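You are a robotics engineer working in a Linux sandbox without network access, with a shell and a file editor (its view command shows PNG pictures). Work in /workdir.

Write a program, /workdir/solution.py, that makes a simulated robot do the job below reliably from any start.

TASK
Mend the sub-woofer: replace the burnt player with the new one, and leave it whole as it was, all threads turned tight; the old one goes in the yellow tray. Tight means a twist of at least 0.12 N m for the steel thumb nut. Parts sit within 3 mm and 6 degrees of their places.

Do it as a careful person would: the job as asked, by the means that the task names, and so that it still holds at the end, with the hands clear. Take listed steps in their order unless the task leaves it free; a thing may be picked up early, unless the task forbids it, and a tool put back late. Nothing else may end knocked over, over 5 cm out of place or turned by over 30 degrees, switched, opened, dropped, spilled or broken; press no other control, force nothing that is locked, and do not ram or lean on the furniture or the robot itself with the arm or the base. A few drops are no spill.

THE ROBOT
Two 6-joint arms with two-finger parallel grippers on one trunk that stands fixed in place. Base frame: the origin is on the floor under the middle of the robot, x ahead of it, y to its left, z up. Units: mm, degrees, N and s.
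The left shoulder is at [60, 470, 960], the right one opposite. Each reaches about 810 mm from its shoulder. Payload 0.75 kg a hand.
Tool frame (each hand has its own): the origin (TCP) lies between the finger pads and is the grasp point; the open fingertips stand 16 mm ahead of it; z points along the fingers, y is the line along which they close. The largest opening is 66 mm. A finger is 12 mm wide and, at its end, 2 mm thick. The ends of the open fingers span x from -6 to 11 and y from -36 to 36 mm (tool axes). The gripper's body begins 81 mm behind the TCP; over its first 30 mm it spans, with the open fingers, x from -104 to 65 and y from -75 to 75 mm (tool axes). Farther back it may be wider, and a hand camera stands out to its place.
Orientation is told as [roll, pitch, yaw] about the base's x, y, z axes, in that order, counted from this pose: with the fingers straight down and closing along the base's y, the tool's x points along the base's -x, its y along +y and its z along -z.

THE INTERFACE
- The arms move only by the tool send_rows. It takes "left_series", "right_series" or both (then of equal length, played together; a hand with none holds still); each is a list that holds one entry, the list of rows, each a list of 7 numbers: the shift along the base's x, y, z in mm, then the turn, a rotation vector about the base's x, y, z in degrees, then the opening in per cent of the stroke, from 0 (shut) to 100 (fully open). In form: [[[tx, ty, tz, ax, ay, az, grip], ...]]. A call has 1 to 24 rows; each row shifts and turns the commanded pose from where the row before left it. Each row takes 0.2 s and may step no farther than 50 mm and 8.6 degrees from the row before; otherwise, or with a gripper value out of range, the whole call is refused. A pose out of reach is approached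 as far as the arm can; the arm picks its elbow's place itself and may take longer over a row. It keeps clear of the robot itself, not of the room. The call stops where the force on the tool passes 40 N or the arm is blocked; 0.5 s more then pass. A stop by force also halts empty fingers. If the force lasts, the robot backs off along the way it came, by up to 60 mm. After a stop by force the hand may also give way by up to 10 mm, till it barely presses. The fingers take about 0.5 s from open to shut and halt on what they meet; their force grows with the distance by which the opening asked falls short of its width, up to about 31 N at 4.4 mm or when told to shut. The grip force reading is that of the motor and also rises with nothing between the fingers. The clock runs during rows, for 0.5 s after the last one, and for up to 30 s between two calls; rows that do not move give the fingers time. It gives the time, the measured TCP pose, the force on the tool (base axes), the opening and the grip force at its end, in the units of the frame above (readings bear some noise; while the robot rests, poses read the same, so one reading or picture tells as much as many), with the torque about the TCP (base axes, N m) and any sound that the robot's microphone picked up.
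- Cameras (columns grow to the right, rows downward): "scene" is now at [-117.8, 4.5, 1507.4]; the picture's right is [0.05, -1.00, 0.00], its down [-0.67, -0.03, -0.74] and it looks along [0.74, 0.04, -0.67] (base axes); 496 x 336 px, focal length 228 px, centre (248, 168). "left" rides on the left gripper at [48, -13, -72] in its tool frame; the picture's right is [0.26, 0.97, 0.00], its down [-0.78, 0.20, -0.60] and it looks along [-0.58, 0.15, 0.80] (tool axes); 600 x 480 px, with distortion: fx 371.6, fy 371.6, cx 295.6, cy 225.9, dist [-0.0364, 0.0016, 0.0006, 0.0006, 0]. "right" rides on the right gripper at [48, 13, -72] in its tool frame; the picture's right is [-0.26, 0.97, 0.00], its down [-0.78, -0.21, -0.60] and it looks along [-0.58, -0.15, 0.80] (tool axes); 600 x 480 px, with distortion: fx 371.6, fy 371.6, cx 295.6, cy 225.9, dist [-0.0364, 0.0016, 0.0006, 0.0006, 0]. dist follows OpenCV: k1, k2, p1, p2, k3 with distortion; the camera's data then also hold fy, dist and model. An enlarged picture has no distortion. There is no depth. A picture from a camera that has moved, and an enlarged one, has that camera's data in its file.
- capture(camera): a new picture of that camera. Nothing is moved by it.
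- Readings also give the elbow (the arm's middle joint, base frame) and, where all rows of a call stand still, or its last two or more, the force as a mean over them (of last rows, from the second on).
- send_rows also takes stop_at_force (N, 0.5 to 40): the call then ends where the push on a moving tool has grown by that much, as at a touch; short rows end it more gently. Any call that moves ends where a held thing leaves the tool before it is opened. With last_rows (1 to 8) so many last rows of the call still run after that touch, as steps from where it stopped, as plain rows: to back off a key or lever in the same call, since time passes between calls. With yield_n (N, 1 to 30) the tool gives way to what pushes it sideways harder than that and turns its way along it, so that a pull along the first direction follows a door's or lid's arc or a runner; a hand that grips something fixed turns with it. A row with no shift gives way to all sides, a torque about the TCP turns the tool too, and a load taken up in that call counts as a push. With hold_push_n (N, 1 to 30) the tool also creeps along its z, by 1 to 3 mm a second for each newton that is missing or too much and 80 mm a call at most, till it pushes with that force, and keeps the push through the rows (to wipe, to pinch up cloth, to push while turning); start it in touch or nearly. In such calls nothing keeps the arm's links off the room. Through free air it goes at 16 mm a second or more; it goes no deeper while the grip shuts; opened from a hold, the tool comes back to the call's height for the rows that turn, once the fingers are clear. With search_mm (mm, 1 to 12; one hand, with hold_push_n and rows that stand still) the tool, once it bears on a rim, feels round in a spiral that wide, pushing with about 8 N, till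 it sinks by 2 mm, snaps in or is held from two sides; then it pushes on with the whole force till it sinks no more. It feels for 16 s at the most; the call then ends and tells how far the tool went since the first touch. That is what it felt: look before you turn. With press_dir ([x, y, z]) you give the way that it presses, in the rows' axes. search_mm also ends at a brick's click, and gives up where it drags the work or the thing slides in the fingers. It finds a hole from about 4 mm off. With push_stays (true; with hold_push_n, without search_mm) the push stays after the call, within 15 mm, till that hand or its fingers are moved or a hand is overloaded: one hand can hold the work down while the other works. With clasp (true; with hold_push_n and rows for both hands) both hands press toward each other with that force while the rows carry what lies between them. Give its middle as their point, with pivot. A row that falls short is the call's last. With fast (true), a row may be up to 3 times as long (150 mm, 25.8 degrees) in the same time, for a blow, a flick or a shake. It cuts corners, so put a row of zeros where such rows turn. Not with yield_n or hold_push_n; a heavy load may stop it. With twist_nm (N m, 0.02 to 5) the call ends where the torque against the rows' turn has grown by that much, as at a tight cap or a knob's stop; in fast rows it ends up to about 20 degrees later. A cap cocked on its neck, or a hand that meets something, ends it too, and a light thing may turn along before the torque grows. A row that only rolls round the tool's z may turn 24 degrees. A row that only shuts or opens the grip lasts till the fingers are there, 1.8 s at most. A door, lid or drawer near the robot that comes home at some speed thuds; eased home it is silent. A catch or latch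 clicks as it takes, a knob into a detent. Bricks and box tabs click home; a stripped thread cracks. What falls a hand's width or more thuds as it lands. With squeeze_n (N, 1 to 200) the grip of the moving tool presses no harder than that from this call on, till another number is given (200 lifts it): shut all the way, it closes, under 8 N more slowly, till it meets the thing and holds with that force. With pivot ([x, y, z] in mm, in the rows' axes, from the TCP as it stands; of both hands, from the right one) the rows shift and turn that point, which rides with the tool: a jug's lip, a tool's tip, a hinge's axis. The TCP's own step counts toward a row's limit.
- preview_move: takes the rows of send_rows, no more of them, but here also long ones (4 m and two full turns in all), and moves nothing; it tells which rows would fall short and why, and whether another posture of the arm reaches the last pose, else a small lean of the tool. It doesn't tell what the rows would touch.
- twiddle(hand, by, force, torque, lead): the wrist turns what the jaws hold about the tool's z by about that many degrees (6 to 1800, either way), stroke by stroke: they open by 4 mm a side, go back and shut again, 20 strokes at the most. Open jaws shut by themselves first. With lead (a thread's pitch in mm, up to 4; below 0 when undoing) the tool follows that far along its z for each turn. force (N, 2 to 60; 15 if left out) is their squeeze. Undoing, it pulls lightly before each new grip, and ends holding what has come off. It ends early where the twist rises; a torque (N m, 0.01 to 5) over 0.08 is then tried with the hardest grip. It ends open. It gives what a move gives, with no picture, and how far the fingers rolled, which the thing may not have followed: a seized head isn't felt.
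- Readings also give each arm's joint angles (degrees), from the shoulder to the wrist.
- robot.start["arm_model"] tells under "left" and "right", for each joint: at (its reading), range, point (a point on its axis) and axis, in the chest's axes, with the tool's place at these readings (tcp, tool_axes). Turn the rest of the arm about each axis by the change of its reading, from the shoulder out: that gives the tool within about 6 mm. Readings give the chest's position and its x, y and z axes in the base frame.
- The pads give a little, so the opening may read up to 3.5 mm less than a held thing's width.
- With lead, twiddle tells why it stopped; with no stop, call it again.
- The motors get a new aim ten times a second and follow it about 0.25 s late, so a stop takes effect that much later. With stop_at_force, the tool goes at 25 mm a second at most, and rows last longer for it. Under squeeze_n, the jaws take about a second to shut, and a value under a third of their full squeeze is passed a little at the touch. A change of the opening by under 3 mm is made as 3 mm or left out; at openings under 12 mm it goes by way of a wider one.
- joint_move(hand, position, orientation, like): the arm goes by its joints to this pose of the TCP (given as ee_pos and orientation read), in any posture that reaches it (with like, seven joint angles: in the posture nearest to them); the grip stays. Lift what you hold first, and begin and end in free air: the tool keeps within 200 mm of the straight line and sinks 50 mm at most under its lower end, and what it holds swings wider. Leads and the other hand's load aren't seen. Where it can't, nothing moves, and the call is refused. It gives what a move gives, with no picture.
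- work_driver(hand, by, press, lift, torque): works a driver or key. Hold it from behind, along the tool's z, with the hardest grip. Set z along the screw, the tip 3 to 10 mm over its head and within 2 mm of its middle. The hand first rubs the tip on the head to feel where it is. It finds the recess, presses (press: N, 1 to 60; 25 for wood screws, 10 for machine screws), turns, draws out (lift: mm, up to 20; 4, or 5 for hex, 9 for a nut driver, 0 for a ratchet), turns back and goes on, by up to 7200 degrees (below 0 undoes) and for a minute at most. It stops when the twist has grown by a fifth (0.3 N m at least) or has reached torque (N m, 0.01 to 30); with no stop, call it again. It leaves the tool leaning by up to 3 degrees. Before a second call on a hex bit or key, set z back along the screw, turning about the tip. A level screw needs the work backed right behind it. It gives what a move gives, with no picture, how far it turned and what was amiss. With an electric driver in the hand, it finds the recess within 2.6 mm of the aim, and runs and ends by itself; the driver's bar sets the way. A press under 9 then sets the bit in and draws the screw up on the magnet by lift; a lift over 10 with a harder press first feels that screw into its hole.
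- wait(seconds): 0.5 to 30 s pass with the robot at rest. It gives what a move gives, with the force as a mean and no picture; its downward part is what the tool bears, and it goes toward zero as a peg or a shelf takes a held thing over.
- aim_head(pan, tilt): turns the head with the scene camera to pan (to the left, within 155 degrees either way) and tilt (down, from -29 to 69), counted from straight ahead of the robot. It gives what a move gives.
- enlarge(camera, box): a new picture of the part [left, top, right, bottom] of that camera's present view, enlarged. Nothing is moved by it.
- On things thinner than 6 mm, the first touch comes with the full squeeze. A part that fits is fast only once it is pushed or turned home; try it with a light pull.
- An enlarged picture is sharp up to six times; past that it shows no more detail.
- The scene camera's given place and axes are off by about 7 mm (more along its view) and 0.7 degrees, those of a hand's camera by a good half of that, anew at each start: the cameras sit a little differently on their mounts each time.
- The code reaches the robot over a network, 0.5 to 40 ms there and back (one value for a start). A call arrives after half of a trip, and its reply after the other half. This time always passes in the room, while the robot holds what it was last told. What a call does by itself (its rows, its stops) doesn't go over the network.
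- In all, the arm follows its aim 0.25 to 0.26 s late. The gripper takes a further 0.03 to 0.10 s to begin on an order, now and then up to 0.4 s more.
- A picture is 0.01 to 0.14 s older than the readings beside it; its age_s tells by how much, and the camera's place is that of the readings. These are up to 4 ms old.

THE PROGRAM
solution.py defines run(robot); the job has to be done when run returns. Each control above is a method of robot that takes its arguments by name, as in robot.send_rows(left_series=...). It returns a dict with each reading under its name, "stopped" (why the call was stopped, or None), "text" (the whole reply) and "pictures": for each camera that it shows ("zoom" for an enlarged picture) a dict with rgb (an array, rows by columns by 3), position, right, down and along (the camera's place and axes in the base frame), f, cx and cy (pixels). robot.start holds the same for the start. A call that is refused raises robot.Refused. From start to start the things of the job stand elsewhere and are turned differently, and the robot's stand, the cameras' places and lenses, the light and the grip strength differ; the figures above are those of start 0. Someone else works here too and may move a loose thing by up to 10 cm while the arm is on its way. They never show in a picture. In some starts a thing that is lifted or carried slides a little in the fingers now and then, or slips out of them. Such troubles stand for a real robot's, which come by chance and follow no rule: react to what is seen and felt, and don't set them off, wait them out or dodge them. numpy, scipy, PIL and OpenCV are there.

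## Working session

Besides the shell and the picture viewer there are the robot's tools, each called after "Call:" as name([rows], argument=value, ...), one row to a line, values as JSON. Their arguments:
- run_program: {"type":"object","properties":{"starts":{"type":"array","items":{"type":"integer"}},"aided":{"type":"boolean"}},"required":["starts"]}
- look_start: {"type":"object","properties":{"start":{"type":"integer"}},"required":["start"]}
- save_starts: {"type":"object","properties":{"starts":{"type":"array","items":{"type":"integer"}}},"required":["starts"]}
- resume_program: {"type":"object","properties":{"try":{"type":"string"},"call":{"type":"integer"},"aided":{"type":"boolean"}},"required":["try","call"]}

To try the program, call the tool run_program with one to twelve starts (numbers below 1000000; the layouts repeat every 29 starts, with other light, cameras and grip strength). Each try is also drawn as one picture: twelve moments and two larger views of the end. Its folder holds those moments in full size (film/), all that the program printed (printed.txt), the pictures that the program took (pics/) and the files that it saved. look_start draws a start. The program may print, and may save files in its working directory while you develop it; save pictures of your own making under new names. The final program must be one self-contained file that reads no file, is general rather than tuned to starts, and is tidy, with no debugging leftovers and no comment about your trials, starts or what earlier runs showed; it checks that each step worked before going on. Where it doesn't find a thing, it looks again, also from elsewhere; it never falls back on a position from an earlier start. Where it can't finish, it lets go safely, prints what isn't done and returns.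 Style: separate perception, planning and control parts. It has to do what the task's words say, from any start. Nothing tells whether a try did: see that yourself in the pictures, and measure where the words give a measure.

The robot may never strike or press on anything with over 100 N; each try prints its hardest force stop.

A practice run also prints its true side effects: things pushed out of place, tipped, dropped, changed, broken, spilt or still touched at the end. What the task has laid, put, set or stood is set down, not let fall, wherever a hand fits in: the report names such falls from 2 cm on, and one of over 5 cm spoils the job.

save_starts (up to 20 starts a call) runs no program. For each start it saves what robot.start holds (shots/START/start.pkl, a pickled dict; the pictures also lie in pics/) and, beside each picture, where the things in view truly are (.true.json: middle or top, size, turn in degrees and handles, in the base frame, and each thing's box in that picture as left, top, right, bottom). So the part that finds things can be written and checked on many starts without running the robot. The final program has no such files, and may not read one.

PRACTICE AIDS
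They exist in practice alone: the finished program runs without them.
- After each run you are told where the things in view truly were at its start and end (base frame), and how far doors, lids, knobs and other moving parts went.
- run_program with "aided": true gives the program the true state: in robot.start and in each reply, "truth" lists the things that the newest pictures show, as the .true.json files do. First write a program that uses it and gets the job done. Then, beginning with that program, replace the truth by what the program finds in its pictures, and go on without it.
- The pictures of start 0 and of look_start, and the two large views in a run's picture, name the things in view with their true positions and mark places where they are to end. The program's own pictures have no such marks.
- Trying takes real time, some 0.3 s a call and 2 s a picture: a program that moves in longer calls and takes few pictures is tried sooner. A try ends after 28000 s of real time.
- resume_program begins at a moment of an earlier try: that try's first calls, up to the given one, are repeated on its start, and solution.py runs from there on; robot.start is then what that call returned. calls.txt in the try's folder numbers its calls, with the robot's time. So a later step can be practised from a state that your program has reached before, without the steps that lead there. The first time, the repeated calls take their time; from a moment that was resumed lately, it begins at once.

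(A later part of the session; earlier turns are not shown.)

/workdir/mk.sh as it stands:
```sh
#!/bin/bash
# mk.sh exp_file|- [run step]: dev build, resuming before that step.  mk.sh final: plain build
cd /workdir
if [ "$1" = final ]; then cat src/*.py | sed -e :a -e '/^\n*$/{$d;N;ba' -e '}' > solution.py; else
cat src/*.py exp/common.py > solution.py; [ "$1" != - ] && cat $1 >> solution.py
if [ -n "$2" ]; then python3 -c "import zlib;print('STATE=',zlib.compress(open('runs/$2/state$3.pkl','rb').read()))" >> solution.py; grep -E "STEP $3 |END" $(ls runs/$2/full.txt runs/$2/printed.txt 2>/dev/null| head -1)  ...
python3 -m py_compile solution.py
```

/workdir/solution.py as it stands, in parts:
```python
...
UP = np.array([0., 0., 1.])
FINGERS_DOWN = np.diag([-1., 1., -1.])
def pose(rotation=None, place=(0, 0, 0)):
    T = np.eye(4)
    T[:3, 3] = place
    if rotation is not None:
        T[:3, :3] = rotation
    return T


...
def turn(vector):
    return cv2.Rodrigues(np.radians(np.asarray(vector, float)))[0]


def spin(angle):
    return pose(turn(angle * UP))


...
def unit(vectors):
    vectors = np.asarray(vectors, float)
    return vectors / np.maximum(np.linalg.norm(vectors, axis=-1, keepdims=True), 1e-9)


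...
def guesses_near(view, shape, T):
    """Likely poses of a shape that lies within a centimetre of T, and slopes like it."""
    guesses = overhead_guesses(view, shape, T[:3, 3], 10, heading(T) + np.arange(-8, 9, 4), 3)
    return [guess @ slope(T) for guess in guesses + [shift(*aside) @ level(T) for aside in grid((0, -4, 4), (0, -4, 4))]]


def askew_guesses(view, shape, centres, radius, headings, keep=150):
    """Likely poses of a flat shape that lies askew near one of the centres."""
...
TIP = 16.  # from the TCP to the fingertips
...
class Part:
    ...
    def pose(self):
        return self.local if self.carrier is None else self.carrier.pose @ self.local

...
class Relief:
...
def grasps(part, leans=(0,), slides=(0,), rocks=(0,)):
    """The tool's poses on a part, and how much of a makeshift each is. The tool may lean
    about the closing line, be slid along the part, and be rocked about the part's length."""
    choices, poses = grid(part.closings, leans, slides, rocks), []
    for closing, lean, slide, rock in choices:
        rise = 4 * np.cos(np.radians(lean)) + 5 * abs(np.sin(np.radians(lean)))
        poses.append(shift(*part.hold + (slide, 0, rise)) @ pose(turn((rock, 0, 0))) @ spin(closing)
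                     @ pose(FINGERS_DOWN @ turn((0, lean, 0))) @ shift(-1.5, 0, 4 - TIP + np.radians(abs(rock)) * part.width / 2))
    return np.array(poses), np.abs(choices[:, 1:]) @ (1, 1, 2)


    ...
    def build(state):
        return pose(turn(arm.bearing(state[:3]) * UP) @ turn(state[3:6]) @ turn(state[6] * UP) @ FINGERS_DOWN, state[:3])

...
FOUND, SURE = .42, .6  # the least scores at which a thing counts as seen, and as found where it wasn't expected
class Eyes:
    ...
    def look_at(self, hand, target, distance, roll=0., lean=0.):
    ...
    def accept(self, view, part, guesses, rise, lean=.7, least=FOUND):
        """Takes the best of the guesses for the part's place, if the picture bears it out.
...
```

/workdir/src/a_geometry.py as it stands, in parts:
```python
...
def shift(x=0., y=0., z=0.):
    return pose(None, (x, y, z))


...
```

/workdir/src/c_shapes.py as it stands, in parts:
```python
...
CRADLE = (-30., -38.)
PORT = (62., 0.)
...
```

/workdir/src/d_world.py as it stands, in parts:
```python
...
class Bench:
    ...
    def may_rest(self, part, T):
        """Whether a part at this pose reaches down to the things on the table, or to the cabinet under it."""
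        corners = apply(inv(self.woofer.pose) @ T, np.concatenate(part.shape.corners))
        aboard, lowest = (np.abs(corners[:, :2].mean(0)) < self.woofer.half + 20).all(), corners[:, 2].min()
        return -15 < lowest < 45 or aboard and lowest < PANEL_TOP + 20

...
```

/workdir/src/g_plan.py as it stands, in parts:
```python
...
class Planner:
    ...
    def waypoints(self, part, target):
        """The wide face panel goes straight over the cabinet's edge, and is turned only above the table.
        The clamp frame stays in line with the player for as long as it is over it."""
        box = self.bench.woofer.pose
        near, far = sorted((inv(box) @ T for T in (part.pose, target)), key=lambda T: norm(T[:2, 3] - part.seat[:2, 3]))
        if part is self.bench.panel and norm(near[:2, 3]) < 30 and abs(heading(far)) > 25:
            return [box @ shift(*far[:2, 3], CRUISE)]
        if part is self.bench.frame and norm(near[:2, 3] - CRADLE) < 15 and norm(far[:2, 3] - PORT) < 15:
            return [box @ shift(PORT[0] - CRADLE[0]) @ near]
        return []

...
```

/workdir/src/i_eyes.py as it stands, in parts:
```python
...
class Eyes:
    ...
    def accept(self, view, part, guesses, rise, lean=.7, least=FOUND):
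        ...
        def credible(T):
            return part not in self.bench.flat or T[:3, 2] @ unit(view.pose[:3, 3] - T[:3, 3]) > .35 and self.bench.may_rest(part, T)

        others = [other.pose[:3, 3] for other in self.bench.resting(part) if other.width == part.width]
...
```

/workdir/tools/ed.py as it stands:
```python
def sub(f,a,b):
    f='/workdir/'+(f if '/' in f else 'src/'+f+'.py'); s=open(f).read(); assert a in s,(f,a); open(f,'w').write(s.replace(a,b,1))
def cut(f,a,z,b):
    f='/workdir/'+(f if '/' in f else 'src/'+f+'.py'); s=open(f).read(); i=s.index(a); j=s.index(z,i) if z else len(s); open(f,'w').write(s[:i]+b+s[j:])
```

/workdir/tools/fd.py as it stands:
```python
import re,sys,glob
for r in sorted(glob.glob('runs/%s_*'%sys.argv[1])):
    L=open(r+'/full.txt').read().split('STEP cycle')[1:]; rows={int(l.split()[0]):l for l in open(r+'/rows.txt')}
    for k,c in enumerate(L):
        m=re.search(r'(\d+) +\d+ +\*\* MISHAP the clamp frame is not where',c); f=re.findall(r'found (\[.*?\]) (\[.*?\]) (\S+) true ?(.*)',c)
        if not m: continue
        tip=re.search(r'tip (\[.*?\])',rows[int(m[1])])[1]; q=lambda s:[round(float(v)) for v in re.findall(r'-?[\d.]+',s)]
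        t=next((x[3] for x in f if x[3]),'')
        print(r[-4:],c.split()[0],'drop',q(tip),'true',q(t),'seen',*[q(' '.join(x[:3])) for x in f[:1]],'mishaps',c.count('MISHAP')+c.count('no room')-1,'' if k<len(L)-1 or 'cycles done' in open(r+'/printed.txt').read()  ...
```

```bash
cd /workdir && cat > /tmp/e.py <<'EOF'
exec(open('/workdir/tools/ed.py').read())
sub('g_plan',"The clamp frame stays in line with the player for as long as it is over it.","The clamp frame goes straight across the player's side, and lengthwise only over the middle of the deck.")
sub('g_plan',"shift(PORT[0] - CRADLE[0]) @ near","shift(y=PORT[1] - CRADLE[1]) @ near")
EOF
python3 /tmp/e.py && grep -n "def shift" -A3 src/a_geometry.py
./mk.sh exp/fd.py
```

```text
32:def shift(x=0., y=0., z=0.):
33-    return pose(None, (x, y, z))
34-
35-
```

Call:
run_program(starts=[4031,4033,4036,4038,4040,4043,4045,4047,4049,4051,4054,4057], aided=true)

```text
start 4031: the program crashed; ended at 1177 s after 723 calls; force stops 0; side effects: sub cabinet was pushed out of place; picture: runs/068_start4031/film.png
truly, at the start (base frame, mm): new player middle [597.0, -63.0, 756.0], turned 128.0 degrees; sub-woofer face panel middle [495.0, 100.0, 870.0], turned -90.0 degrees; burnt player middle [465.0, 62.0, 866.0], turned -90.0 degrees; yellow tray top [383.0, -103.0, 744.0], turned 105.0 degrees; purple jack plug middle [330.0, 764.0, 746.0], turned -180.0 degrees; yellow jack plug middle [365.0, 763.0, 746.0], turned -178.0 degrees; yellow tray middle [383.0, -103.0, 751.0], turned 105.0 degrees; yellow jack plug middle [400.0, 763.0, 746.0], turned -1.0 degrees; yellow audio lead middle [383.0, 652.0, 742.0]; red jack plug middle [437.0, 763.0, 746.0], turned -180.0 degrees; red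 jack plug middle [473.0, 763.0, 746.0], turned -1.0 degrees; red audio lead middle [455.0, 665.0, 743.0]; small sub-woofer middle [495.0, 100.0, 817.0], turned -90.0 degrees; test player middle [575.0, 683.0, 777.0], turned -90.0 degrees; test amplifier middle [575.0, 888.0, 777.0], turned -90.0 degrees; front right speaker middle [575.0, 570.0, 792.0], turned -90.0 degrees
truly, at the end (base frame, mm): new player middle [597.0, -63.0, 756.0], turned 128.0 degrees; clamp frame middle [380.0, 136.0, 868.0], turned -96.0 degrees; steel thumb nut middle [398.0, 155.0, 856.0], turned -105.0 degrees; sub-woofer face panel middle [394.0, 325.0, 760.0], turned -89.0 degrees; burnt player middle [386.0, 111.0, 866.0], turned -90.0 degrees; yellow tray top [383.0, -103.0, 744.0], turned 105.0 degrees; small sub-woofer middle [415.0, 150.0, 817.0], turned -90.0 degrees; yellow tray middle [383.0, -103.0, 751.0], turned 105.0 degrees; rear right speaker middle [575.0, 475.0, 792.0], turned -90.0 degrees; sub-woofer leaflet middle [759.0, 217.0, 873.0], turned -98.0 degrees
402 sx END
454|s8|F lost
564|s11|F lost|F does not sit in its place
614|s8|F lost
672|s11|F lost
723|s8|F lost|no way was found to move F|no way was found to move F|no way was found to move F|no way was found to move F|no way was found to move F|no way was found to move F|no way was found to move F|no way was found to move F
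<run_path>.NoRoom: no way was found to move the clamp frame

dev

start 4033: the program crashed; ended at 1182 s after 735 calls; force stops 0; side effects: sub cabinet was pushed out of place; sub cabinet is still touched; picture: runs/068_start4033/film.png
truly, at the start (base frame, mm): new player middle [457.0, -60.0, 756.0], turned -125.0 degrees; sub-woofer face panel middle [495.0, 100.0, 870.0], turned -90.0 degrees; black control knob middle [419.0, 138.0, 890.0], turned -90.0 degrees; black control knob middle [455.0, 138.0, 890.0], turned -90.0 degrees; black control knob middle [491.0, 138.0, 890.0], turned -90.0 degrees; burnt player middle [465.0, 62.0, 866.0], turned -90.0 degrees; yellow tray top [342.0, -100.0, 744.0], turned -79.0 degrees; yellow tray middle [342.0, -100.0, 751.0], turned -79.0 degrees; small sub-woofer middle [495.0, 100.0, 817.0], turned -90.0 degrees
truly, at the end (base frame, mm): new player middle [457.0, -60.0, 756.0], turned -125.0 degrees; clamp frame middle [409.0, 139.0, 861.0], turned 85.0 degrees; steel thumb nut middle [369.0, 142.0, 856.0], turned -61.0 degrees; steel thumb nut middle [417.0, 136.0, 858.0], turned -136.0 degrees; sub-woofer face panel middle [391.0, 331.0, 760.0], turned -89.0 degrees; black control knob middle [557.0, 327.0, 747.0], turned -89.0 degrees; black control knob middle [586.0, 282.0, 747.0], turned -89.0 degrees; black control knob middle [602.0, 342.0, 747.0], turned -150.0 degrees; burnt player middle [409.0, 100.0, 866.0], turned -90.0 degrees; yellow tray top [342.0, -100.0, 744.0], turned -79.0 degrees; small sub-woofer middle [439.0, 138.0, 817.0], turned -90.0 degrees; yellow tray middle [342.0, -100.0, 751.0], turned -79.0 degrees; rear right speaker middle [575.0, 475.0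, 792.0], turned -90.0 degrees
360 sx END
415|s8|F lost
497|s11|F lost
551|s8|F lost
603|s11|F lost
656|s8|F lost
735|s11|F lost|way|way|F lost|way|way|F lost|way|way
<run_path>.Lost: the clamp frame is not where it was expected

dev

start 4036: the program crashed; ended at 1120 s after 646 calls; force stops 1, the hardest at 45 N; side effects: sub cabinet was pushed out of place; sub dead is still touched; picture: runs/068_start4036/film.png
truly, at the start (base frame, mm): new player middle [528.0, -114.0, 756.0], turned 152.0 degrees; clamp frame middle [415.0, 12.0, 861.0], turned -90.0 degrees; sub-woofer face panel middle [445.0, 50.0, 870.0], turned -90.0 degrees; black control knob middle [369.0, 88.0, 890.0], turned -90.0 degrees; black control knob middle [405.0, 88.0, 890.0], turned -90.0 degrees; black control knob middle [441.0, 88.0, 890.0], turned -90.0 degrees; burnt player middle [415.0, 12.0, 866.0], turned -90.0 degrees; yellow tray top [383.0, -112.0, 744.0], turned -4.0 degrees; small sub-woofer middle [445.0, 50.0, 817.0], turned -90.0 degrees; yellow tray middle [383.0, -112.0, 751.0], turned -4.0 degrees; rear right speaker middle [525.0, 425.0, 792.0], turned -90.0 degrees
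truly, at the end (base frame, mm): new player middle [528.0, -114.0, 756.0], turned 152.0 degrees; clamp frame middle [356.0, 112.0, 861.0], turned -85.0 degrees; steel thumb nut middle [367.0, 118.0, 856.0], turned -74.0 degrees; sub-woofer face panel middle [329.0, 296.0, 760.0], turned -82.0 degrees; black control knob middle [468.0, 291.0, 747.0], turned -88.0 degrees; burnt player middle [359.0, 75.0, 867.0], turned -88.0 degrees; yellow tray top [383.0, -112.0, 744.0], turned -4.0 degrees; small sub-woofer middle [387.0, 114.0, 817.0], turned -87.0 degrees; yellow tray middle [383.0, -112.0, 751.0], turned -4.0 degrees; rear right speaker middle [525.0, 425.0, 792.0], turned -90.0 degrees; sub-woofer leaflet middle [753.0, 235.0, 873.0], turned -94.0 degrees; front right speaker middle [525.0, 520.0, 792.0], turned -90.0 degrees
393 sx END
445|s8|F lost
498|s11|F lost
556|s8|F lost
646|s11|F lost|stopped in row 7 (left hand): the force on the tool passed its limit at 45 N (the readings are from after the stop); the commanded pose is now the measured one|F lost|way|way|way|way|something is in the way of the right hand|something is in the way of the right hand
<run_path>.Mishap: something is in the way of the left hand

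dev

start 4038: the program crashed; ended at 1249 s after 769 calls; force stops 0; side effects: none; picture: runs/068_start4038/film.png
truly, at the start (base frame, mm): new player middle [362.0, -96.0, 756.0], turned -117.0 degrees; clamp frame middle [365.0, 112.0, 861.0], turned -90.0 degrees; steel thumb nut middle [418.0, 112.0, 871.0], turned -90.0 degrees; sub-woofer face panel middle [395.0, 150.0, 870.0], turned -90.0 degrees; black control knob middle [355.0, 188.0, 890.0], turned -90.0 degrees; black control knob middle [391.0, 188.0, 890.0], turned -90.0 degrees; burnt player middle [365.0, 112.0, 866.0], turned -90.0 degrees; yellow tray top [332.0, 7.0, 744.0], turned -9.0 degrees; yellow tray middle [332.0, 7.0, 751.0], turned -9.0 degrees; small sub-woofer middle [395.0, 150.0, 817.0], turned -90.0 degrees; rear right speaker middle [475.0, 525.0, 792.0], turned -90.0 degrees; sub-woofer leaflet middle [684.0, 343.0, 873.0], turned -86.0 degrees
truly, at the end (base frame, mm): new player middle [362.0, -96.0, 756.0], turned -117.0 degrees; clamp frame middle [372.0, 111.0, 861.0], turned -91.0 degrees; steel thumb nut middle [333.0, 155.0, 856.0], turned -57.0 degrees; steel thumb nut middle [384.0, 152.0, 856.0], turned -55.0 degrees; sub-woofer face panel middle [385.0, 332.0, 760.0], turned -90.0 degrees; burnt player middle [373.0, 111.0, 866.0], turned -90.0 degrees; yellow tray top [332.0, 7.0, 744.0], turned -9.0 degrees; small sub-woofer middle [403.0, 150.0, 817.0], turned -90.0 degrees; yellow tray middle [332.0, 7.0, 751.0], turned -9.0 degrees; sub-woofer leaflet middle [684.0, 343.0, 873.0], turned -86.0 degrees; rear right speaker middle [475.0, 525.0, 792.0], turned -90.0 degrees
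417 sx END
470|s8|F lost
553|s11|F lost
604|s8|F lost
655|s11|F lost
709|s8|F lost
769|s11|F lost
cycles done
dev

start 4040: the program crashed; ended at 1665 s after 1083 calls; force stops 1, the hardest at 42 N; side effects: sub cabinet was pushed out of place; picture: runs/068_start4040/film.png
truly, at the start (base frame, mm): new player middle [481.0, -124.0, 756.0], turned -123.0 degrees; clamp frame middle [465.0, 62.0, 861.0], turned -90.0 degrees; sub-woofer face panel middle [495.0, 100.0, 870.0], turned -90.0 degrees; black control knob middle [419.0, 138.0, 890.0], turned -90.0 degrees; black control knob middle [455.0, 138.0, 890.0], turned -90.0 degrees; black control knob middle [491.0, 138.0, 890.0], turned -90.0 degrees; burnt player middle [465.0, 62.0, 866.0], turned -90.0 degrees; yellow tray top [335.0, -75.0, 744.0], turned -99.0 degrees; yellow tray middle [335.0, -75.0, 751.0], turned -99.0 degrees; small sub-woofer middle [495.0, 100.0, 817.0], turned -90.0 degrees
truly, at the end (base frame, mm): new player middle [481.0, -124.0, 756.0], turned -123.0 degrees; clamp frame middle [393.0, 111.0, 861.0], turned -90.0 degrees; steel thumb nut middle [352.0, 154.0, 856.0], turned -55.0 degrees; steel thumb nut middle [402.0, 156.0, 856.0], turned -74.0 degrees; sub-woofer face panel middle [419.0, 334.0, 760.0], turned -88.0 degrees; burnt player middle [393.0, 112.0, 866.0], turned -90.0 degrees; yellow tray top [335.0, -75.0, 744.0], turned -99.0 degrees; small sub-woofer middle [422.0, 150.0, 817.0], turned -90.0 degrees; yellow tray middle [335.0, -75.0, 751.0], turned -99.0 degrees; sub-woofer leaflet middle [780.0, 239.0, 873.0], turned -89.0 degrees; rear right speaker middle [575.0, 475.0, 792.0], turned -90.0 degrees
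448 sx END
592|s8|F lost|way|stopped in row 8 (left hand): the force on the tool passed its limit at 42 N (the readings are from after the stop); the commanded pose is now the measured one|way|way|the place for F is not free|way|the place for F is not free
752|s11|F lost|F lost|F lost
808|s8|F lost
900|s11|F lost|F does not sit in its place
952|s8|F lost
1083|s11|F lost|F lost
cycles done
dev

start 4043: the program crashed; ended at 1087 s after 618 calls; force stops 0; side effects: sub cabinet is still touched; picture: runs/068_start4043/film.png
truly, at the start (base frame, mm): new player middle [308.0, 212.0, 756.0], turned 142.0 degrees; clamp frame middle [365.0, 12.0, 861.0], turned -90.0 degrees; sub-woofer face panel middle [395.0, 50.0, 870.0], turned -90.0 degrees; black control knob middle [319.0, 88.0, 890.0], turned -90.0 degrees; black control knob middle [355.0, 88.0, 890.0], turned -90.0 degrees; black control knob middle [391.0, 88.0, 890.0], turned -90.0 degrees; burnt player middle [365.0, 12.0, 866.0], turned -90.0 degrees; yellow tray top [373.0, -155.0, 744.0], turned -142.0 degrees; small sub-woofer middle [395.0, 50.0, 817.0], turned -90.0 degrees; yellow tray middle [373.0, -155.0, 751.0], turned -142.0 degrees; rear right speaker middle [475.0, 425.0, 792.0], turned -90.0 degrees; sub-woofer leaflet middle [687.0, 248.0, 873.0], turned -95.0 degrees; front right speaker middle [475.0, 520.0, 792.0], turned -90.0 degrees
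truly, at the end (base frame, mm): new player middle [340.0, 416.0, 756.0], turned -60.0 degrees; clamp frame middle [320.0, 73.0, 861.0], turned -81.0 degrees; steel thumb nut middle [285.0, 71.0, 856.0], turned -57.0 degrees; steel thumb nut middle [334.0, 76.0, 856.0], turned 169.0 degrees; sub-woofer face panel middle [367.0, 260.0, 760.0], turned -84.0 degrees; black control knob middle [519.0, 273.0, 747.0], turned -54.0 degrees; black control knob middle [278.0, 364.0, 747.0], turned -114.0 degrees; burnt player middle [328.0, 34.0, 866.0], turned -84.0 degrees; yellow tray top [373.0, -155.0, 744.0], turned -142.0 degrees; small sub-woofer middle [355.0, 75.0, 817.0], turned -84.0 degrees; yellow tray middle [373.0, -155.0, 751.0], turned -142.0 degrees; sub-woofer leaflet middle [687.0, 248.0, 873.0], turned -95.0 degrees; rear right speaker middle [475.0, 425.0, 792.0], turned -90.0 degrees
482 sx END
532|s8|F lost
618|s11|F lost|way|way|way|way|way|way|something is in the way of the right hand|way
<run_path>.Mishap: something is in the way of the left hand

dev

start 4045: the program crashed; ended at 1227 s after 774 calls; force stops 0; side effects: sub cabinet was pushed out of place; picture: runs/068_start4045/film.png
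truly, at the start (base frame, mm): new player middle [524.0, -43.0, 756.0], turned -144.0 degrees; sub-woofer face panel middle [545.0, 150.0, 870.0], turned -90.0 degrees; black control knob middle [469.0, 188.0, 890.0], turned -90.0 degrees; black control knob middle [505.0, 188.0, 890.0], turned -90.0 degrees; black control knob middle [541.0, 188.0, 890.0], turned -90.0 degrees; burnt player middle [515.0, 112.0, 866.0], turned -90.0 degrees; yellow tray top [382.0, -22.0, 744.0], turned 85.0 degrees; yellow tray middle [382.0, -22.0, 751.0], turned 85.0 degrees; small sub-woofer middle [545.0, 150.0, 817.0], turned -90.0 degrees
truly, at the end (base frame, mm): new player middle [524.0, -43.0, 756.0], turned -144.0 degrees; clamp frame middle [441.0, 151.0, 861.0], turned -85.0 degrees; steel thumb nut middle [397.0, 192.0, 856.0], turned -64.0 degrees; steel thumb nut middle [447.0, 194.0, 856.0], turned -155.0 degrees; sub-woofer face panel middle [453.0, 376.0, 760.0], turned -85.0 degrees; black control knob middle [377.0, 482.0, 747.0], turned -85.0 degrees; burnt player middle [441.0, 151.0, 866.0], turned -85.0 degrees; yellow tray top [382.0, -22.0, 744.0], turned 85.0 degrees; small sub-woofer middle [467.0, 192.0, 817.0], turned -85.0 degrees; yellow tray middle [382.0, -22.0, 751.0], turned 85.0 degrees; sub-woofer leaflet middle [789.0, 233.0, 873.0], turned -94.0 degrees; rear right speaker middle [625.0, 525.0, 792.0], turned -90.0 degrees
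357 sx END
413|s8|F lost
538|s11|F lost
592|s8|F lost
648|s11|F lost
719|s8|F lost|way|way
774|s11|F lost
cycles done
dev

start 4047: the program crashed; ended at 900 s after 501 calls; force stops 0; side effects: sub cabinet was pushed out of place; picture: runs/068_start4047/film.png
truly, at the start (base frame, mm): new player middle [442.0, -141.0, 756.0], turned -19.0 degrees; sub-woofer face panel middle [445.0, 50.0, 870.0], turned -90.0 degrees; black control knob middle [369.0, 88.0, 890.0], turned -90.0 degrees; black control knob middle [405.0, 88.0, 890.0], turned -90.0 degrees; black control knob middle [441.0, 88.0, 890.0], turned -90.0 degrees; burnt player middle [415.0, 12.0, 866.0], turned -90.0 degrees; yellow tray top [304.0, -154.0, 744.0], turned -79.0 degrees; yellow tray middle [304.0, -154.0, 751.0], turned -79.0 degrees; small sub-woofer middle [445.0, 50.0, 817.0], turned -90.0 degrees; rear right speaker middle [525.0, 425.0, 792.0], turned -90.0 degrees; sub-woofer leaflet middle [703.0, 163.0, 873.0], turned -85.0 degrees
truly, at the end (base frame, mm): new player middle [442.0, -141.0, 756.0], turned -19.0 degrees; clamp frame middle [411.0, 479.0, 742.0], turned -90.0 degrees; sub-woofer face panel middle [337.0, 308.0, 760.0], turned 1.0 degrees; burnt player middle [348.0, 67.0, 866.0], turned -89.0 degrees; yellow tray top [304.0, -154.0, 744.0], turned -79.0 degrees; yellow audio lead middle [333.0, 602.0, 742.0]; rear right speaker middle [525.0, 425.0, 792.0], turned -90.0 degrees; red audio lead middle [405.0, 615.0, 743.0]; front right speaker middle [525.0, 520.0, 792.0], turned -90.0 degrees; purple jack plug middle [280.0, 714.0, 746.0], turned -180.0 degrees; yellow jack plug middle [315.0, 713.0, 746.0], turned -178.0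 degrees; yellow jack plug middle [350.0, 713.0, 746.0], turned -1.0 degrees; test player middle [525.0, 633.0, 777.0], turned -90.0 degrees; red jack plug middle [387.0, 713.0, 746.0], turned -180.0 degrees; small sub-woofer middle [377.0, 105.0, 817.0], turned -89.0 degrees; yellow tray middle [304.0, -154.0, 751.0], turned -79.0 degrees
383 sx END
430|s8|F lost
501|s11|F lost|F lost|no way was found to move F|no way was found to move F|no way was found to move F|no way was found to move F|no way was found to move F|no way was found to move F|no way was found to move F
<run_path>.NoRoom: no way was found to move the clamp frame

dev

start 4049: the program crashed; ended at 1297 s after 799 calls; force stops 0; side effects: sub cabinet was pushed out of place; picture: runs/068_start4049/film.png
truly, at the start (base frame, mm): new player middle [550.0, -161.0, 756.0], turned -137.0 degrees; sub-woofer face panel middle [445.0, 0.0, 870.0], turned -90.0 degrees; black control knob middle [369.0, 38.0, 890.0], turned -90.0 degrees; black control knob middle [405.0, 38.0, 890.0], turned -90.0 degrees; black control knob middle [441.0, 38.0, 890.0], turned -90.0 degrees; burnt player middle [415.0, -38.0, 866.0], turned -90.0 degrees; yellow tray top [340.0, -204.0, 744.0], turned -88.0 degrees; small sub-woofer middle [445.0, 0.0, 817.0], turned -90.0 degrees; yellow tray middle [340.0, -204.0, 751.0], turned -88.0 degrees; rear right speaker middle [525.0, 375.0, 792.0], turned -90.0 degrees; sub-woofer leaflet middle [735.0, 138.0, 873.0], turned -86.0 degrees
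truly, at the end (base frame, mm): new player middle [550.0, -161.0, 756.0], turned -137.0 degrees; clamp frame middle [340.0, 32.0, 861.0], turned -79.0 degrees; steel thumb nut middle [294.0, 66.0, 856.0], turned -54.0 degrees; steel thumb nut middle [344.0, 73.0, 856.0], turned -155.0 degrees; sub-woofer face panel middle [364.0, 292.0, 760.0], turned 11.0 degrees; burnt player middle [341.0, 32.0, 866.0], turned -79.0 degrees; yellow tray top [340.0, -204.0, 744.0], turned -88.0 degrees; small sub-woofer middle [364.0, 75.0, 817.0], turned -79.0 degrees; yellow tray middle [340.0, -204.0, 751.0], turned -88.0 degrees; sub-woofer leaflet middle [735.0, 138.0, 873.0], turned -86.0 degrees; rear right speaker middle [525.0, 375.0, 792.0], turned -90.0 degrees
450 sx END
513|s8|F lost|way
569|s11|F lost
620|s8|F lost
695|s11|F lost
744|s8|F lost
799|s11|F lost
cycles done
dev

start 4051: the program crashed; ended at 1356 s after 845 calls; force stops 0; side effects: sub cabinet was pushed out of place; picture: runs/068_start4051/film.png
truly, at the start (base frame, mm): new player middle [482.0, -47.0, 756.0], turned 79.0 degrees; sub-woofer face panel middle [495.0, 100.0, 870.0], turned -90.0 degrees; black control knob middle [419.0, 138.0, 890.0], turned -90.0 degrees; black control knob middle [455.0, 138.0, 890.0], turned -90.0 degrees; black control knob middle [491.0, 138.0, 890.0], turned -90.0 degrees; burnt player middle [465.0, 62.0, 866.0], turned -90.0 degrees; yellow tray top [354.0, -91.0, 744.0], turned -111.0 degrees; yellow tray middle [354.0, -91.0, 751.0], turned -111.0 degrees; small sub-woofer middle [495.0, 100.0, 817.0], turned -90.0 degrees
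truly, at the end (base frame, mm): new player middle [482.0, -47.0, 756.0], turned 79.0 degrees; clamp frame middle [402.0, 122.0, 861.0], turned 94.0 degrees; steel thumb nut middle [361.0, 162.0, 856.0], turned -45.0 degrees; steel thumb nut middle [410.0, 166.0, 856.0], turned -148.0 degrees; sub-woofer face panel middle [381.0, 363.0, 760.0], turned 4.0 degrees; black control knob middle [530.0, 333.0, 747.0], turned -147.0 degrees; black control knob middle [578.0, 334.0, 747.0], turned -87.0 degrees; black control knob middle [381.0, 528.0, 747.0], turned -114.0 degrees; burnt player middle [403.0, 123.0, 866.0], turned -86.0 degrees; yellow tray top [354.0, -91.0, 744.0], turned -111.0 degrees; small sub-woofer middle [431.0, 162.0, 817.0], turned -86.0 degrees; yellow tray middle [354.0, -91.0, 751.0], turned -111.0 degrees; sub-woofer leaflet middle [765.0, 258.0, 873.0], turned -93.0 degrees; rear right speaker middle [575.0, 475.0, 792.0], turned -90.0 degrees
441 sx END
496|s8|F lost
550|s11|F lost
601|s8|F lost
656|s11|F lost
710|s8|F lost
845|s11|F lost|F lost
cycles done
dev

start 4054: the program crashed; ended at 1254 s after 783 calls; force stops 0; side effects: sub cabinet was pushed out of place; picture: runs/068_start4054/film.png
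truly, at the start (base frame, mm): new player middle [522.0, -99.0, 756.0], turned 114.0 degrees; sub-woofer face panel middle [495.0, 100.0, 870.0], turned -90.0 degrees; black control knob middle [419.0, 138.0, 890.0], turned -90.0 degrees; black control knob middle [455.0, 138.0, 890.0], turned -90.0 degrees; black control knob middle [491.0, 138.0, 890.0], turned -90.0 degrees; burnt player middle [465.0, 62.0, 866.0], turned -90.0 degrees; yellow tray top [342.0, -104.0, 744.0], turned -67.0 degrees; yellow tray middle [342.0, -104.0, 751.0], turned -67.0 degrees; small sub-woofer middle [495.0, 100.0, 817.0], turned -90.0 degrees
truly, at the end (base frame, mm): new player middle [522.0, -99.0, 756.0], turned 114.0 degrees; clamp frame middle [368.0, 61.0, 861.0], turned -91.0 degrees; steel thumb nut middle [330.0, 105.0, 856.0], turned -56.0 degrees; steel thumb nut middle [379.0, 105.0, 856.0], turned 165.0 degrees; sub-woofer face panel middle [402.0, 285.0, 760.0], turned -91.0 degrees; black control knob middle [402.0, 405.0, 747.0], turned -92.0 degrees; burnt player middle [369.0, 62.0, 866.0], turned -91.0 degrees; yellow tray top [342.0, -104.0, 744.0], turned -67.0 degrees; small sub-woofer middle [400.0, 100.0, 817.0], turned -91.0 degrees; yellow tray middle [342.0, -104.0, 751.0], turned -67.0 degrees
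395 sx END
446|s8|F lost
571|s11|F lost|way|way|way|way|way
623|s8|F lost
678|s11|F lost
730|s8|F lost
783|s11|F lost
cycles done
dev

start 4057: the program crashed; ended at 1147 s after 723 calls; force stops 0; side effects: sub cabinet was pushed out of place; picture: runs/068_start4057/film.png
truly, at the start (base frame, mm): new player middle [520.0, -79.0, 756.0], turned 116.0 degrees; sub-woofer face panel middle [495.0, 100.0, 870.0], turned -90.0 degrees; black control knob middle [419.0, 138.0, 890.0], turned -90.0 degrees; black control knob middle [455.0, 138.0, 890.0], turned -90.0 degrees; black control knob middle [491.0, 138.0, 890.0], turned -90.0 degrees; burnt player middle [465.0, 62.0, 866.0], turned -90.0 degrees; yellow tray top [316.0, -6.0, 744.0], turned -99.0 degrees; small sub-woofer middle [495.0, 100.0, 817.0], turned -90.0 degrees; yellow tray middle [316.0, -6.0, 751.0], turned -99.0 degrees
truly, at the end (base frame, mm): new player middle [520.0, -79.0, 756.0], turned 116.0 degrees; clamp frame middle [406.0, 124.0, 861.0], turned 93.0 degrees; steel thumb nut middle [365.0, 162.0, 856.0], turned -67.0 degrees; steel thumb nut middle [416.0, 165.0, 856.0], turned -86.0 degrees; sub-woofer face panel middle [387.0, 349.0, 760.0], turned -87.0 degrees; burnt player middle [407.0, 123.0, 866.0], turned -87.0 degrees; yellow tray top [316.0, -6.0, 744.0], turned -99.0 degrees; small sub-woofer middle [435.0, 163.0, 817.0], turned -87.0 degrees; yellow tray middle [316.0, -6.0, 751.0], turned -99.0 degrees; rear right speaker middle [575.0, 475.0, 792.0], turned -90.0 degrees; sub-woofer leaflet middle [821.0, 207.0, 873.0], turned -89.0 degrees
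354 sx END
410|s8|F lost
486|s11|F lost|F lost
536|s8|F lost
590|s11|F lost
639|s8|F lost
723|s11|F lost
cycles done
dev
```

```bash
cd /workdir && cp old/final_065.py solution.py; python3 tools/fd.py 068 | cut -c1-130 | grep -v "mishaps 0 $"; python3 tools/fd.py 068 | wc -l; tail -n 60 runs/068_start4043/full.txt | cut -c1-150 | head -50
```

```text
4031 11 drop [30, -1, 176] true [53, 5, 120, 3] seen [55, 3, 119, 1, 3, 1] mishaps 1 
4031 8 drop [-30, -38, 172] true [-38, -12, 126, 66] seen [-35, -13, 127, -63, 1, -7] mishaps 9 FAILED
4033 11 drop [-31, -9, 185] true [-25, -5, 121, 171] seen [-29, 1, 119, -7, 5, -7] mishaps 9 FAILED
4036 11 drop [-31, -18, 185] true [-38, 4, 120, 7] seen [-31, 3, 119, 3, 6, -1] mishaps 9 FAILED
4040 8 drop [-18, 5, 182] true [-32, 0, 119, 8] seen [-35, 3, 119, 4, 6, -1] mishaps 7 
4040 11 drop [-30, -20, 185] true [-29, -1, 120, 7] seen [-31, 2, 119, 4, 6, 0] mishaps 2 
4040 11 drop [5, 0, 175] true [48, 2, 121, 177] seen [45, 5, 119, 0, 0, 1] mishaps 1 
4040 11 drop [31, 0, 175] true [56, 1, 120, 177] seen [53, 4, 119, 0, 0, 1] mishaps 1 
4043 11 drop [-29, 2, 174] true [-35, -2, 120, 18] seen [-34, -1, 122, 17, 4, 5] mishaps 9 FAILED
4045 8 drop [-31, -37, 168] true [-23, -4, 119, 7] seen [-29, 2, 118, 3, 5, 5] mishaps 2 
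4047 11 drop [-29, -6, 185] true [-31, 4, 120, 7] seen [-31, 2, 117, 3, 5, 0] mishaps 9 FAILED
4049 8 drop [6, 4, 184] true [-16, 5, 121, 3] seen [-13, 2, 121, 0, 0, -2] mishaps 1 
4051 11 drop [-30, -22, 184] true [-34, 0, 118, 8] seen [-32, 3, 119, 6, 5, 10] mishaps 1 
4054 11 drop [-31, -12, 185] true [-31, -8, 120, 163] seen [-31, -2, 122, -17, -4, -175] mishaps 5 
4057 11 drop [44, -1, 172] true [66, -5, 118, 0] seen [63, -3, 118, 0, 0, 0] mishaps 1 
61
 408  674   sink left -0.6 xy [0.1 0.8] F [ 0.3 -0.9  6.7]
 412  678   see thumb nut 1 0.76 [ 0.2  0.2 -0.3 -0. ]
 412  678 STEP 7 undo thumb nut 2
 458  834   pull (3, 9) True Fmin -2.0 w 19.3
 459  834   load m0.70 n96 [ 0.3 -0.1  0.4  0.1  0.3  0. ] w 19.3
 469  843   pull (12, 16, 15) True Fmin -4.5 w 19.3
 473  851   load m0.71 n96 [-0.4  0.1  0.6 -0.  -0.1 -0.1] w 19.3
 478  856   sink left 0.3 xy [ 0.3 -0.4] F [-0.8  1.6  8.2]
 482  860   see thumb nut 2 0.73 [-0.3  0.1 -0.9 -0. ]
 482  860 END
 482  860 STEP cycle 8
 488  871   load m0.59 n216 [-2.2  0.1  0.4  0.3  0.8 -0.2] w 36.7
 501  883   pull (25, 16, 28) True Fmin -7.3 w 36.7
 502  884 DROP
 503  888   ** MISHAP the clamp frame is not where it was expected ['offer', 'travel', 'send']
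 507  894   see clamp frame 0.87 [  1.2   2.2 -70.8   0.1] tilt [0. 0.] box [ 63.2  10.3 115.9]
 507  894 found [ 63.  10. 118.] [0. 0.] 0 true (array([ 62.,   9., 117.]), 0)
 509  901   see clamp frame 0.75 [ 0.6 -0.1  0.   0. ]
 513  906   load m0.76 n208 [-0.3  0.2 -0.1  0.6 -0.8  0.2] w 36.7
 520  913   pull (5, 16, 8) True Fmin -3.7 w 36.7
 523  917   load m0.75 n208 [ 0.1 -0.  -0.   0.5 -0.  -0. ] w 36.7
 528  922   sink left -0.0 xy [0.1 0.9] F [ 3.2 -3.   7.9]
 532  927   see clamp frame 0.76 [ 0.2 -0.3 -0.8 -1.1]
 532  927 STEP cycle 11
 534  929   see clamp frame 0.75 [-0.1 -0.   0.1 -0.2]
 539  937   load m0.79 n212 [ 0.1  0.2 -0.1  0.1 -0.3  0.1] w 36.7
 545  942   pull (5, 16, 8) True Fmin -1.8 w 36.7
 546  944 DROP
 547  947   ** MISHAP the clamp frame is not where it was expected ['offer', 'travel', 'send']
 552  953   see clamp frame 0.77 [ -3.6  -2.5 -52.6   3.8] tilt [17.5  4. ] box [-34.4   0.1 120. ]
 552  953 found [-34.  -1. 122.] [17.  4.] 5 true (array([-35.,  -2., 120.]), 18)
 552  953   leg left stance [0. 0. 0.] lean 0 50.0 [420.   78.5] 7 False
 554  962   see clamp frame 0.74 [-0.7 -0.6 -1.1  1.1] tilt [16.8  3. ] box [-35.1  -0.4 118.8]
 556  966   ** MISHAP something is in the way of the left hand ['pick', 'grasp', 'settle']
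 559  970   leg left stance [0. 0. 0.] lean 10 60.0 [420.3  76.4] 6 False
 561  973   see clamp frame 0.71 [ 0.6  0.2 -0.1 -0.2] tilt [17.5  3.9] box [-34.5  -0.3 118.7]
 563  977   ** MISHAP something is in the way of the left hand ['pick', 'grasp', 'settle']
 566  981   leg left stance [0. 0. 0.] lean 8 66.0 [419.7  76.7] 6 False
 568  984   see clamp frame 0.73 [-0.7 -0.5  0.1  0.3] tilt [16.5  3.2] box [-35.2  -0.7 118.8]
 571  991   ** MISHAP something is in the way of the left hand ['pick', 'grasp', 'settle']
 574  995   leg left stance [0. 0. 0.] lean 0 50.0 [419.7  77. ] 6 False
 576  998   see clamp frame 0.71 [ 0.6  0.5 -0.3  0.3] tilt [17.3  4.2] box [-34.5  -0.2 118.5]
 578 1002   ** MISHAP something is in the way of the left hand ['pick', 'grasp', 'settle']
 581 1006   leg left stance [0. 0. 0.] lean 13 76.0 [419.7  76.4] 6 False
 583 1009   see clamp frame 0.71 [-0.4  1.5  0.4  1.1] tilt [17.   4.5] box [-34.7   1.3 119. ]
 585 1014   ** MISHAP something is in the way of the left hand ['pick', 'grasp', 'settle']
 588 1017   leg left stance [0. 0. 0.] lean 13 62.0 [419.6  76.6] -174 False
 590 1021   see clamp frame 0.84 [ 0.2 -0.9  0.1  0.2] tilt [17.   4.5] box [-34.7   0.4 119.1]
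 591 1023   ** MISHAP something is in the way of the left hand ['pick', 'grasp', 'settle']
 594 1027   leg right stance [0. 0. 0.] lean 30 80.0 [ 500. -140.] 120 False
```

```bash
cd /workdir && cat > /tmp/e.py <<'EOF'
exec(open('/workdir/tools/ed.py').read())
sub('i_eyes','''            return part not in self.bench.flat or T[:3, 2] @ unit(view.pose[:3, 3] - T[:3, 3]) > .35 and self.bench.may_rest(part, T)
''','''            facing = T[:3, 2] @ unit(view.pose[:3, 3] - T[:3, 3])  # seen edge-on, a flat part suits any straight line
            return part not in self.bench.flat or facing > .35 and self.bench.may_rest(part, T)
''')
EOF
python3 /tmp/e.py && ./mk.sh final && awk '{ if (length>128) print length": "$0 }' solution.py | cut -c1-170; wc -l solution.py; head -45 solution.py; mkdir -p old/src_069 && cp src/*.py old/src_069/ && cp solution.py old/final_069.py
```

```text
130:                      @ pose(FINGERS_DOWN @ turn((0, lean, 0))) @ shift(-1.5, 0, 4 - TIP + np.radians(abs(rock)) * part.width / 2))
132:         swing = 10 * max(norm(gap(build(here + change * (share + .1)), build(here + change * share))[3:]) for share in (0, .45, .9))
131:         return self.accept(view, part, askew_guesses(view, part.shape, centres, radius, np.arange(0, part.period, 5)), 10, 8, SURE)
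131:         if not (part is self.bench.woofer or part.seated or self.accept(view, part, guesses_near(view, part.shape, part.pose), 2)):
129:         views = (self.look_at(hand, centre + 50 * UP, 230 + part.half[0], *station) for station in ((0, 0), (60, 10), (-60, 10)))
2366 solution.py
"""Mends a sub-woofer: takes off its knobs, face panel, thumb nuts and clamp frame, puts the burnt
player in the yellow tray, fits the new one, and builds it all up again.

Perception fits edge models of the parts to the pictures; the same fits gauge the arms' errors.
Planning picks arms, grasps and parking places on a height map of the table.
Control moves the hands by sight and by touch. The job, at the end of the file, ties them together."""
import re
from contextlib import contextmanager, suppress
from copy import copy

import cv2
import numpy as np
from scipy.spatial import cKDTree
from scipy.spatial.transform import Rotation

# ======================================================================================
# Geometry: poses are 4 x 4 matrices, lengths are in mm and angles in degrees
# ======================================================================================

UP = np.array([0., 0., 1.])
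FINGERS_DOWN = np.diag([-1., 1., -1.])


def pose(rotation=None, place=(0, 0, 0)):
    T = np.eye(4)
    T[:3, 3] = place
    if rotation is not None:
        T[:3, :3] = rotation
    return T


def shift(x=0., y=0., z=0.):
    return pose(None, (x, y, z))


def turn(vector):
    return cv2.Rodrigues(np.radians(np.asarray(vector, float)))[0]


def spin(angle):
    return pose(turn(angle * UP))


def motion(six):
    return pose(turn(six[3:6]), six[:3])
```

```bash
cd /workdir && cat > /tmp/e.py <<'EOF'
exec(open('/workdir/tools/ed.py').read())
sub('g_plan','''        poses.append(shift(*part.hold + (slide, 0, rise)) @ pose(turn((rock, 0, 0))) @ spin(closing)
                     @ pose(FINGERS_DOWN @ turn((0, lean, 0))) @ shift(-1.5, 0, 4 - TIP + np.radians(abs(rock)) * part.width / 2))
''','''        deeper = np.radians(abs(rock)) * part.width / 2
        poses.append(shift(*part.hold + (slide, 0, rise)) @ pose(turn((rock, 0, 0))) @ spin(closing)
                     @ pose(FINGERS_DOWN @ turn((0, lean, 0))) @ shift(-1.5, 0, 4 - TIP + deeper))
''')
sub('g_plan','''build(here + change * share))[3:]) for share in (0, .45, .9))''','''build(here + change * share))[3:])
                         for share in (0, .45, .9))''')
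sub('i_eyes','''        return self.accept(view, part, askew_guesses(view, part.shape, centres, radius, np.arange(0, part.period, 5)), 10, 8, SURE)
''','''        guesses = askew_guesses(view, part.shape, centres, radius, np.arange(0, part.period, 5))
        return self.accept(view, part, guesses, 10, 8, SURE)
''')
sub('i_eyes','''        if not (part is self.bench.woofer or part.seated or self.accept(view, part, guesses_near(view, part.shape, part.pose), 2)):
''','''        loose = part is not self.bench.woofer and not part.seated
        if loose and not self.accept(view, part, guesses_near(view, part.shape, part.pose), 2):
''')
sub('i_eyes','''        views = (self.look_at(hand, centre + 50 * UP, 230 + part.half[0], *station) for station in ((0, 0), (60, 10), (-60, 10)))
''','''        stations = (0, 0), (60, 10), (-60, 10)
        views = (self.look_at(hand, centre + 50 * UP, 230 + part.half[0], *station) for station in stations)
''')
EOF
python3 /tmp/e.py && ./mk.sh final && awk '{ if (length>126) print length": "$0 }' solution.py | cut -c1-170; cp src/*.py old/src_069/ && cp solution.py old/final_069.py
```

```text
127:             return max((refine(view, shape, expected, frame, (20, 20, 20, 6, 6, 6) if not doubt else (8, 8, 3, 1, 1, 4), start)
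```

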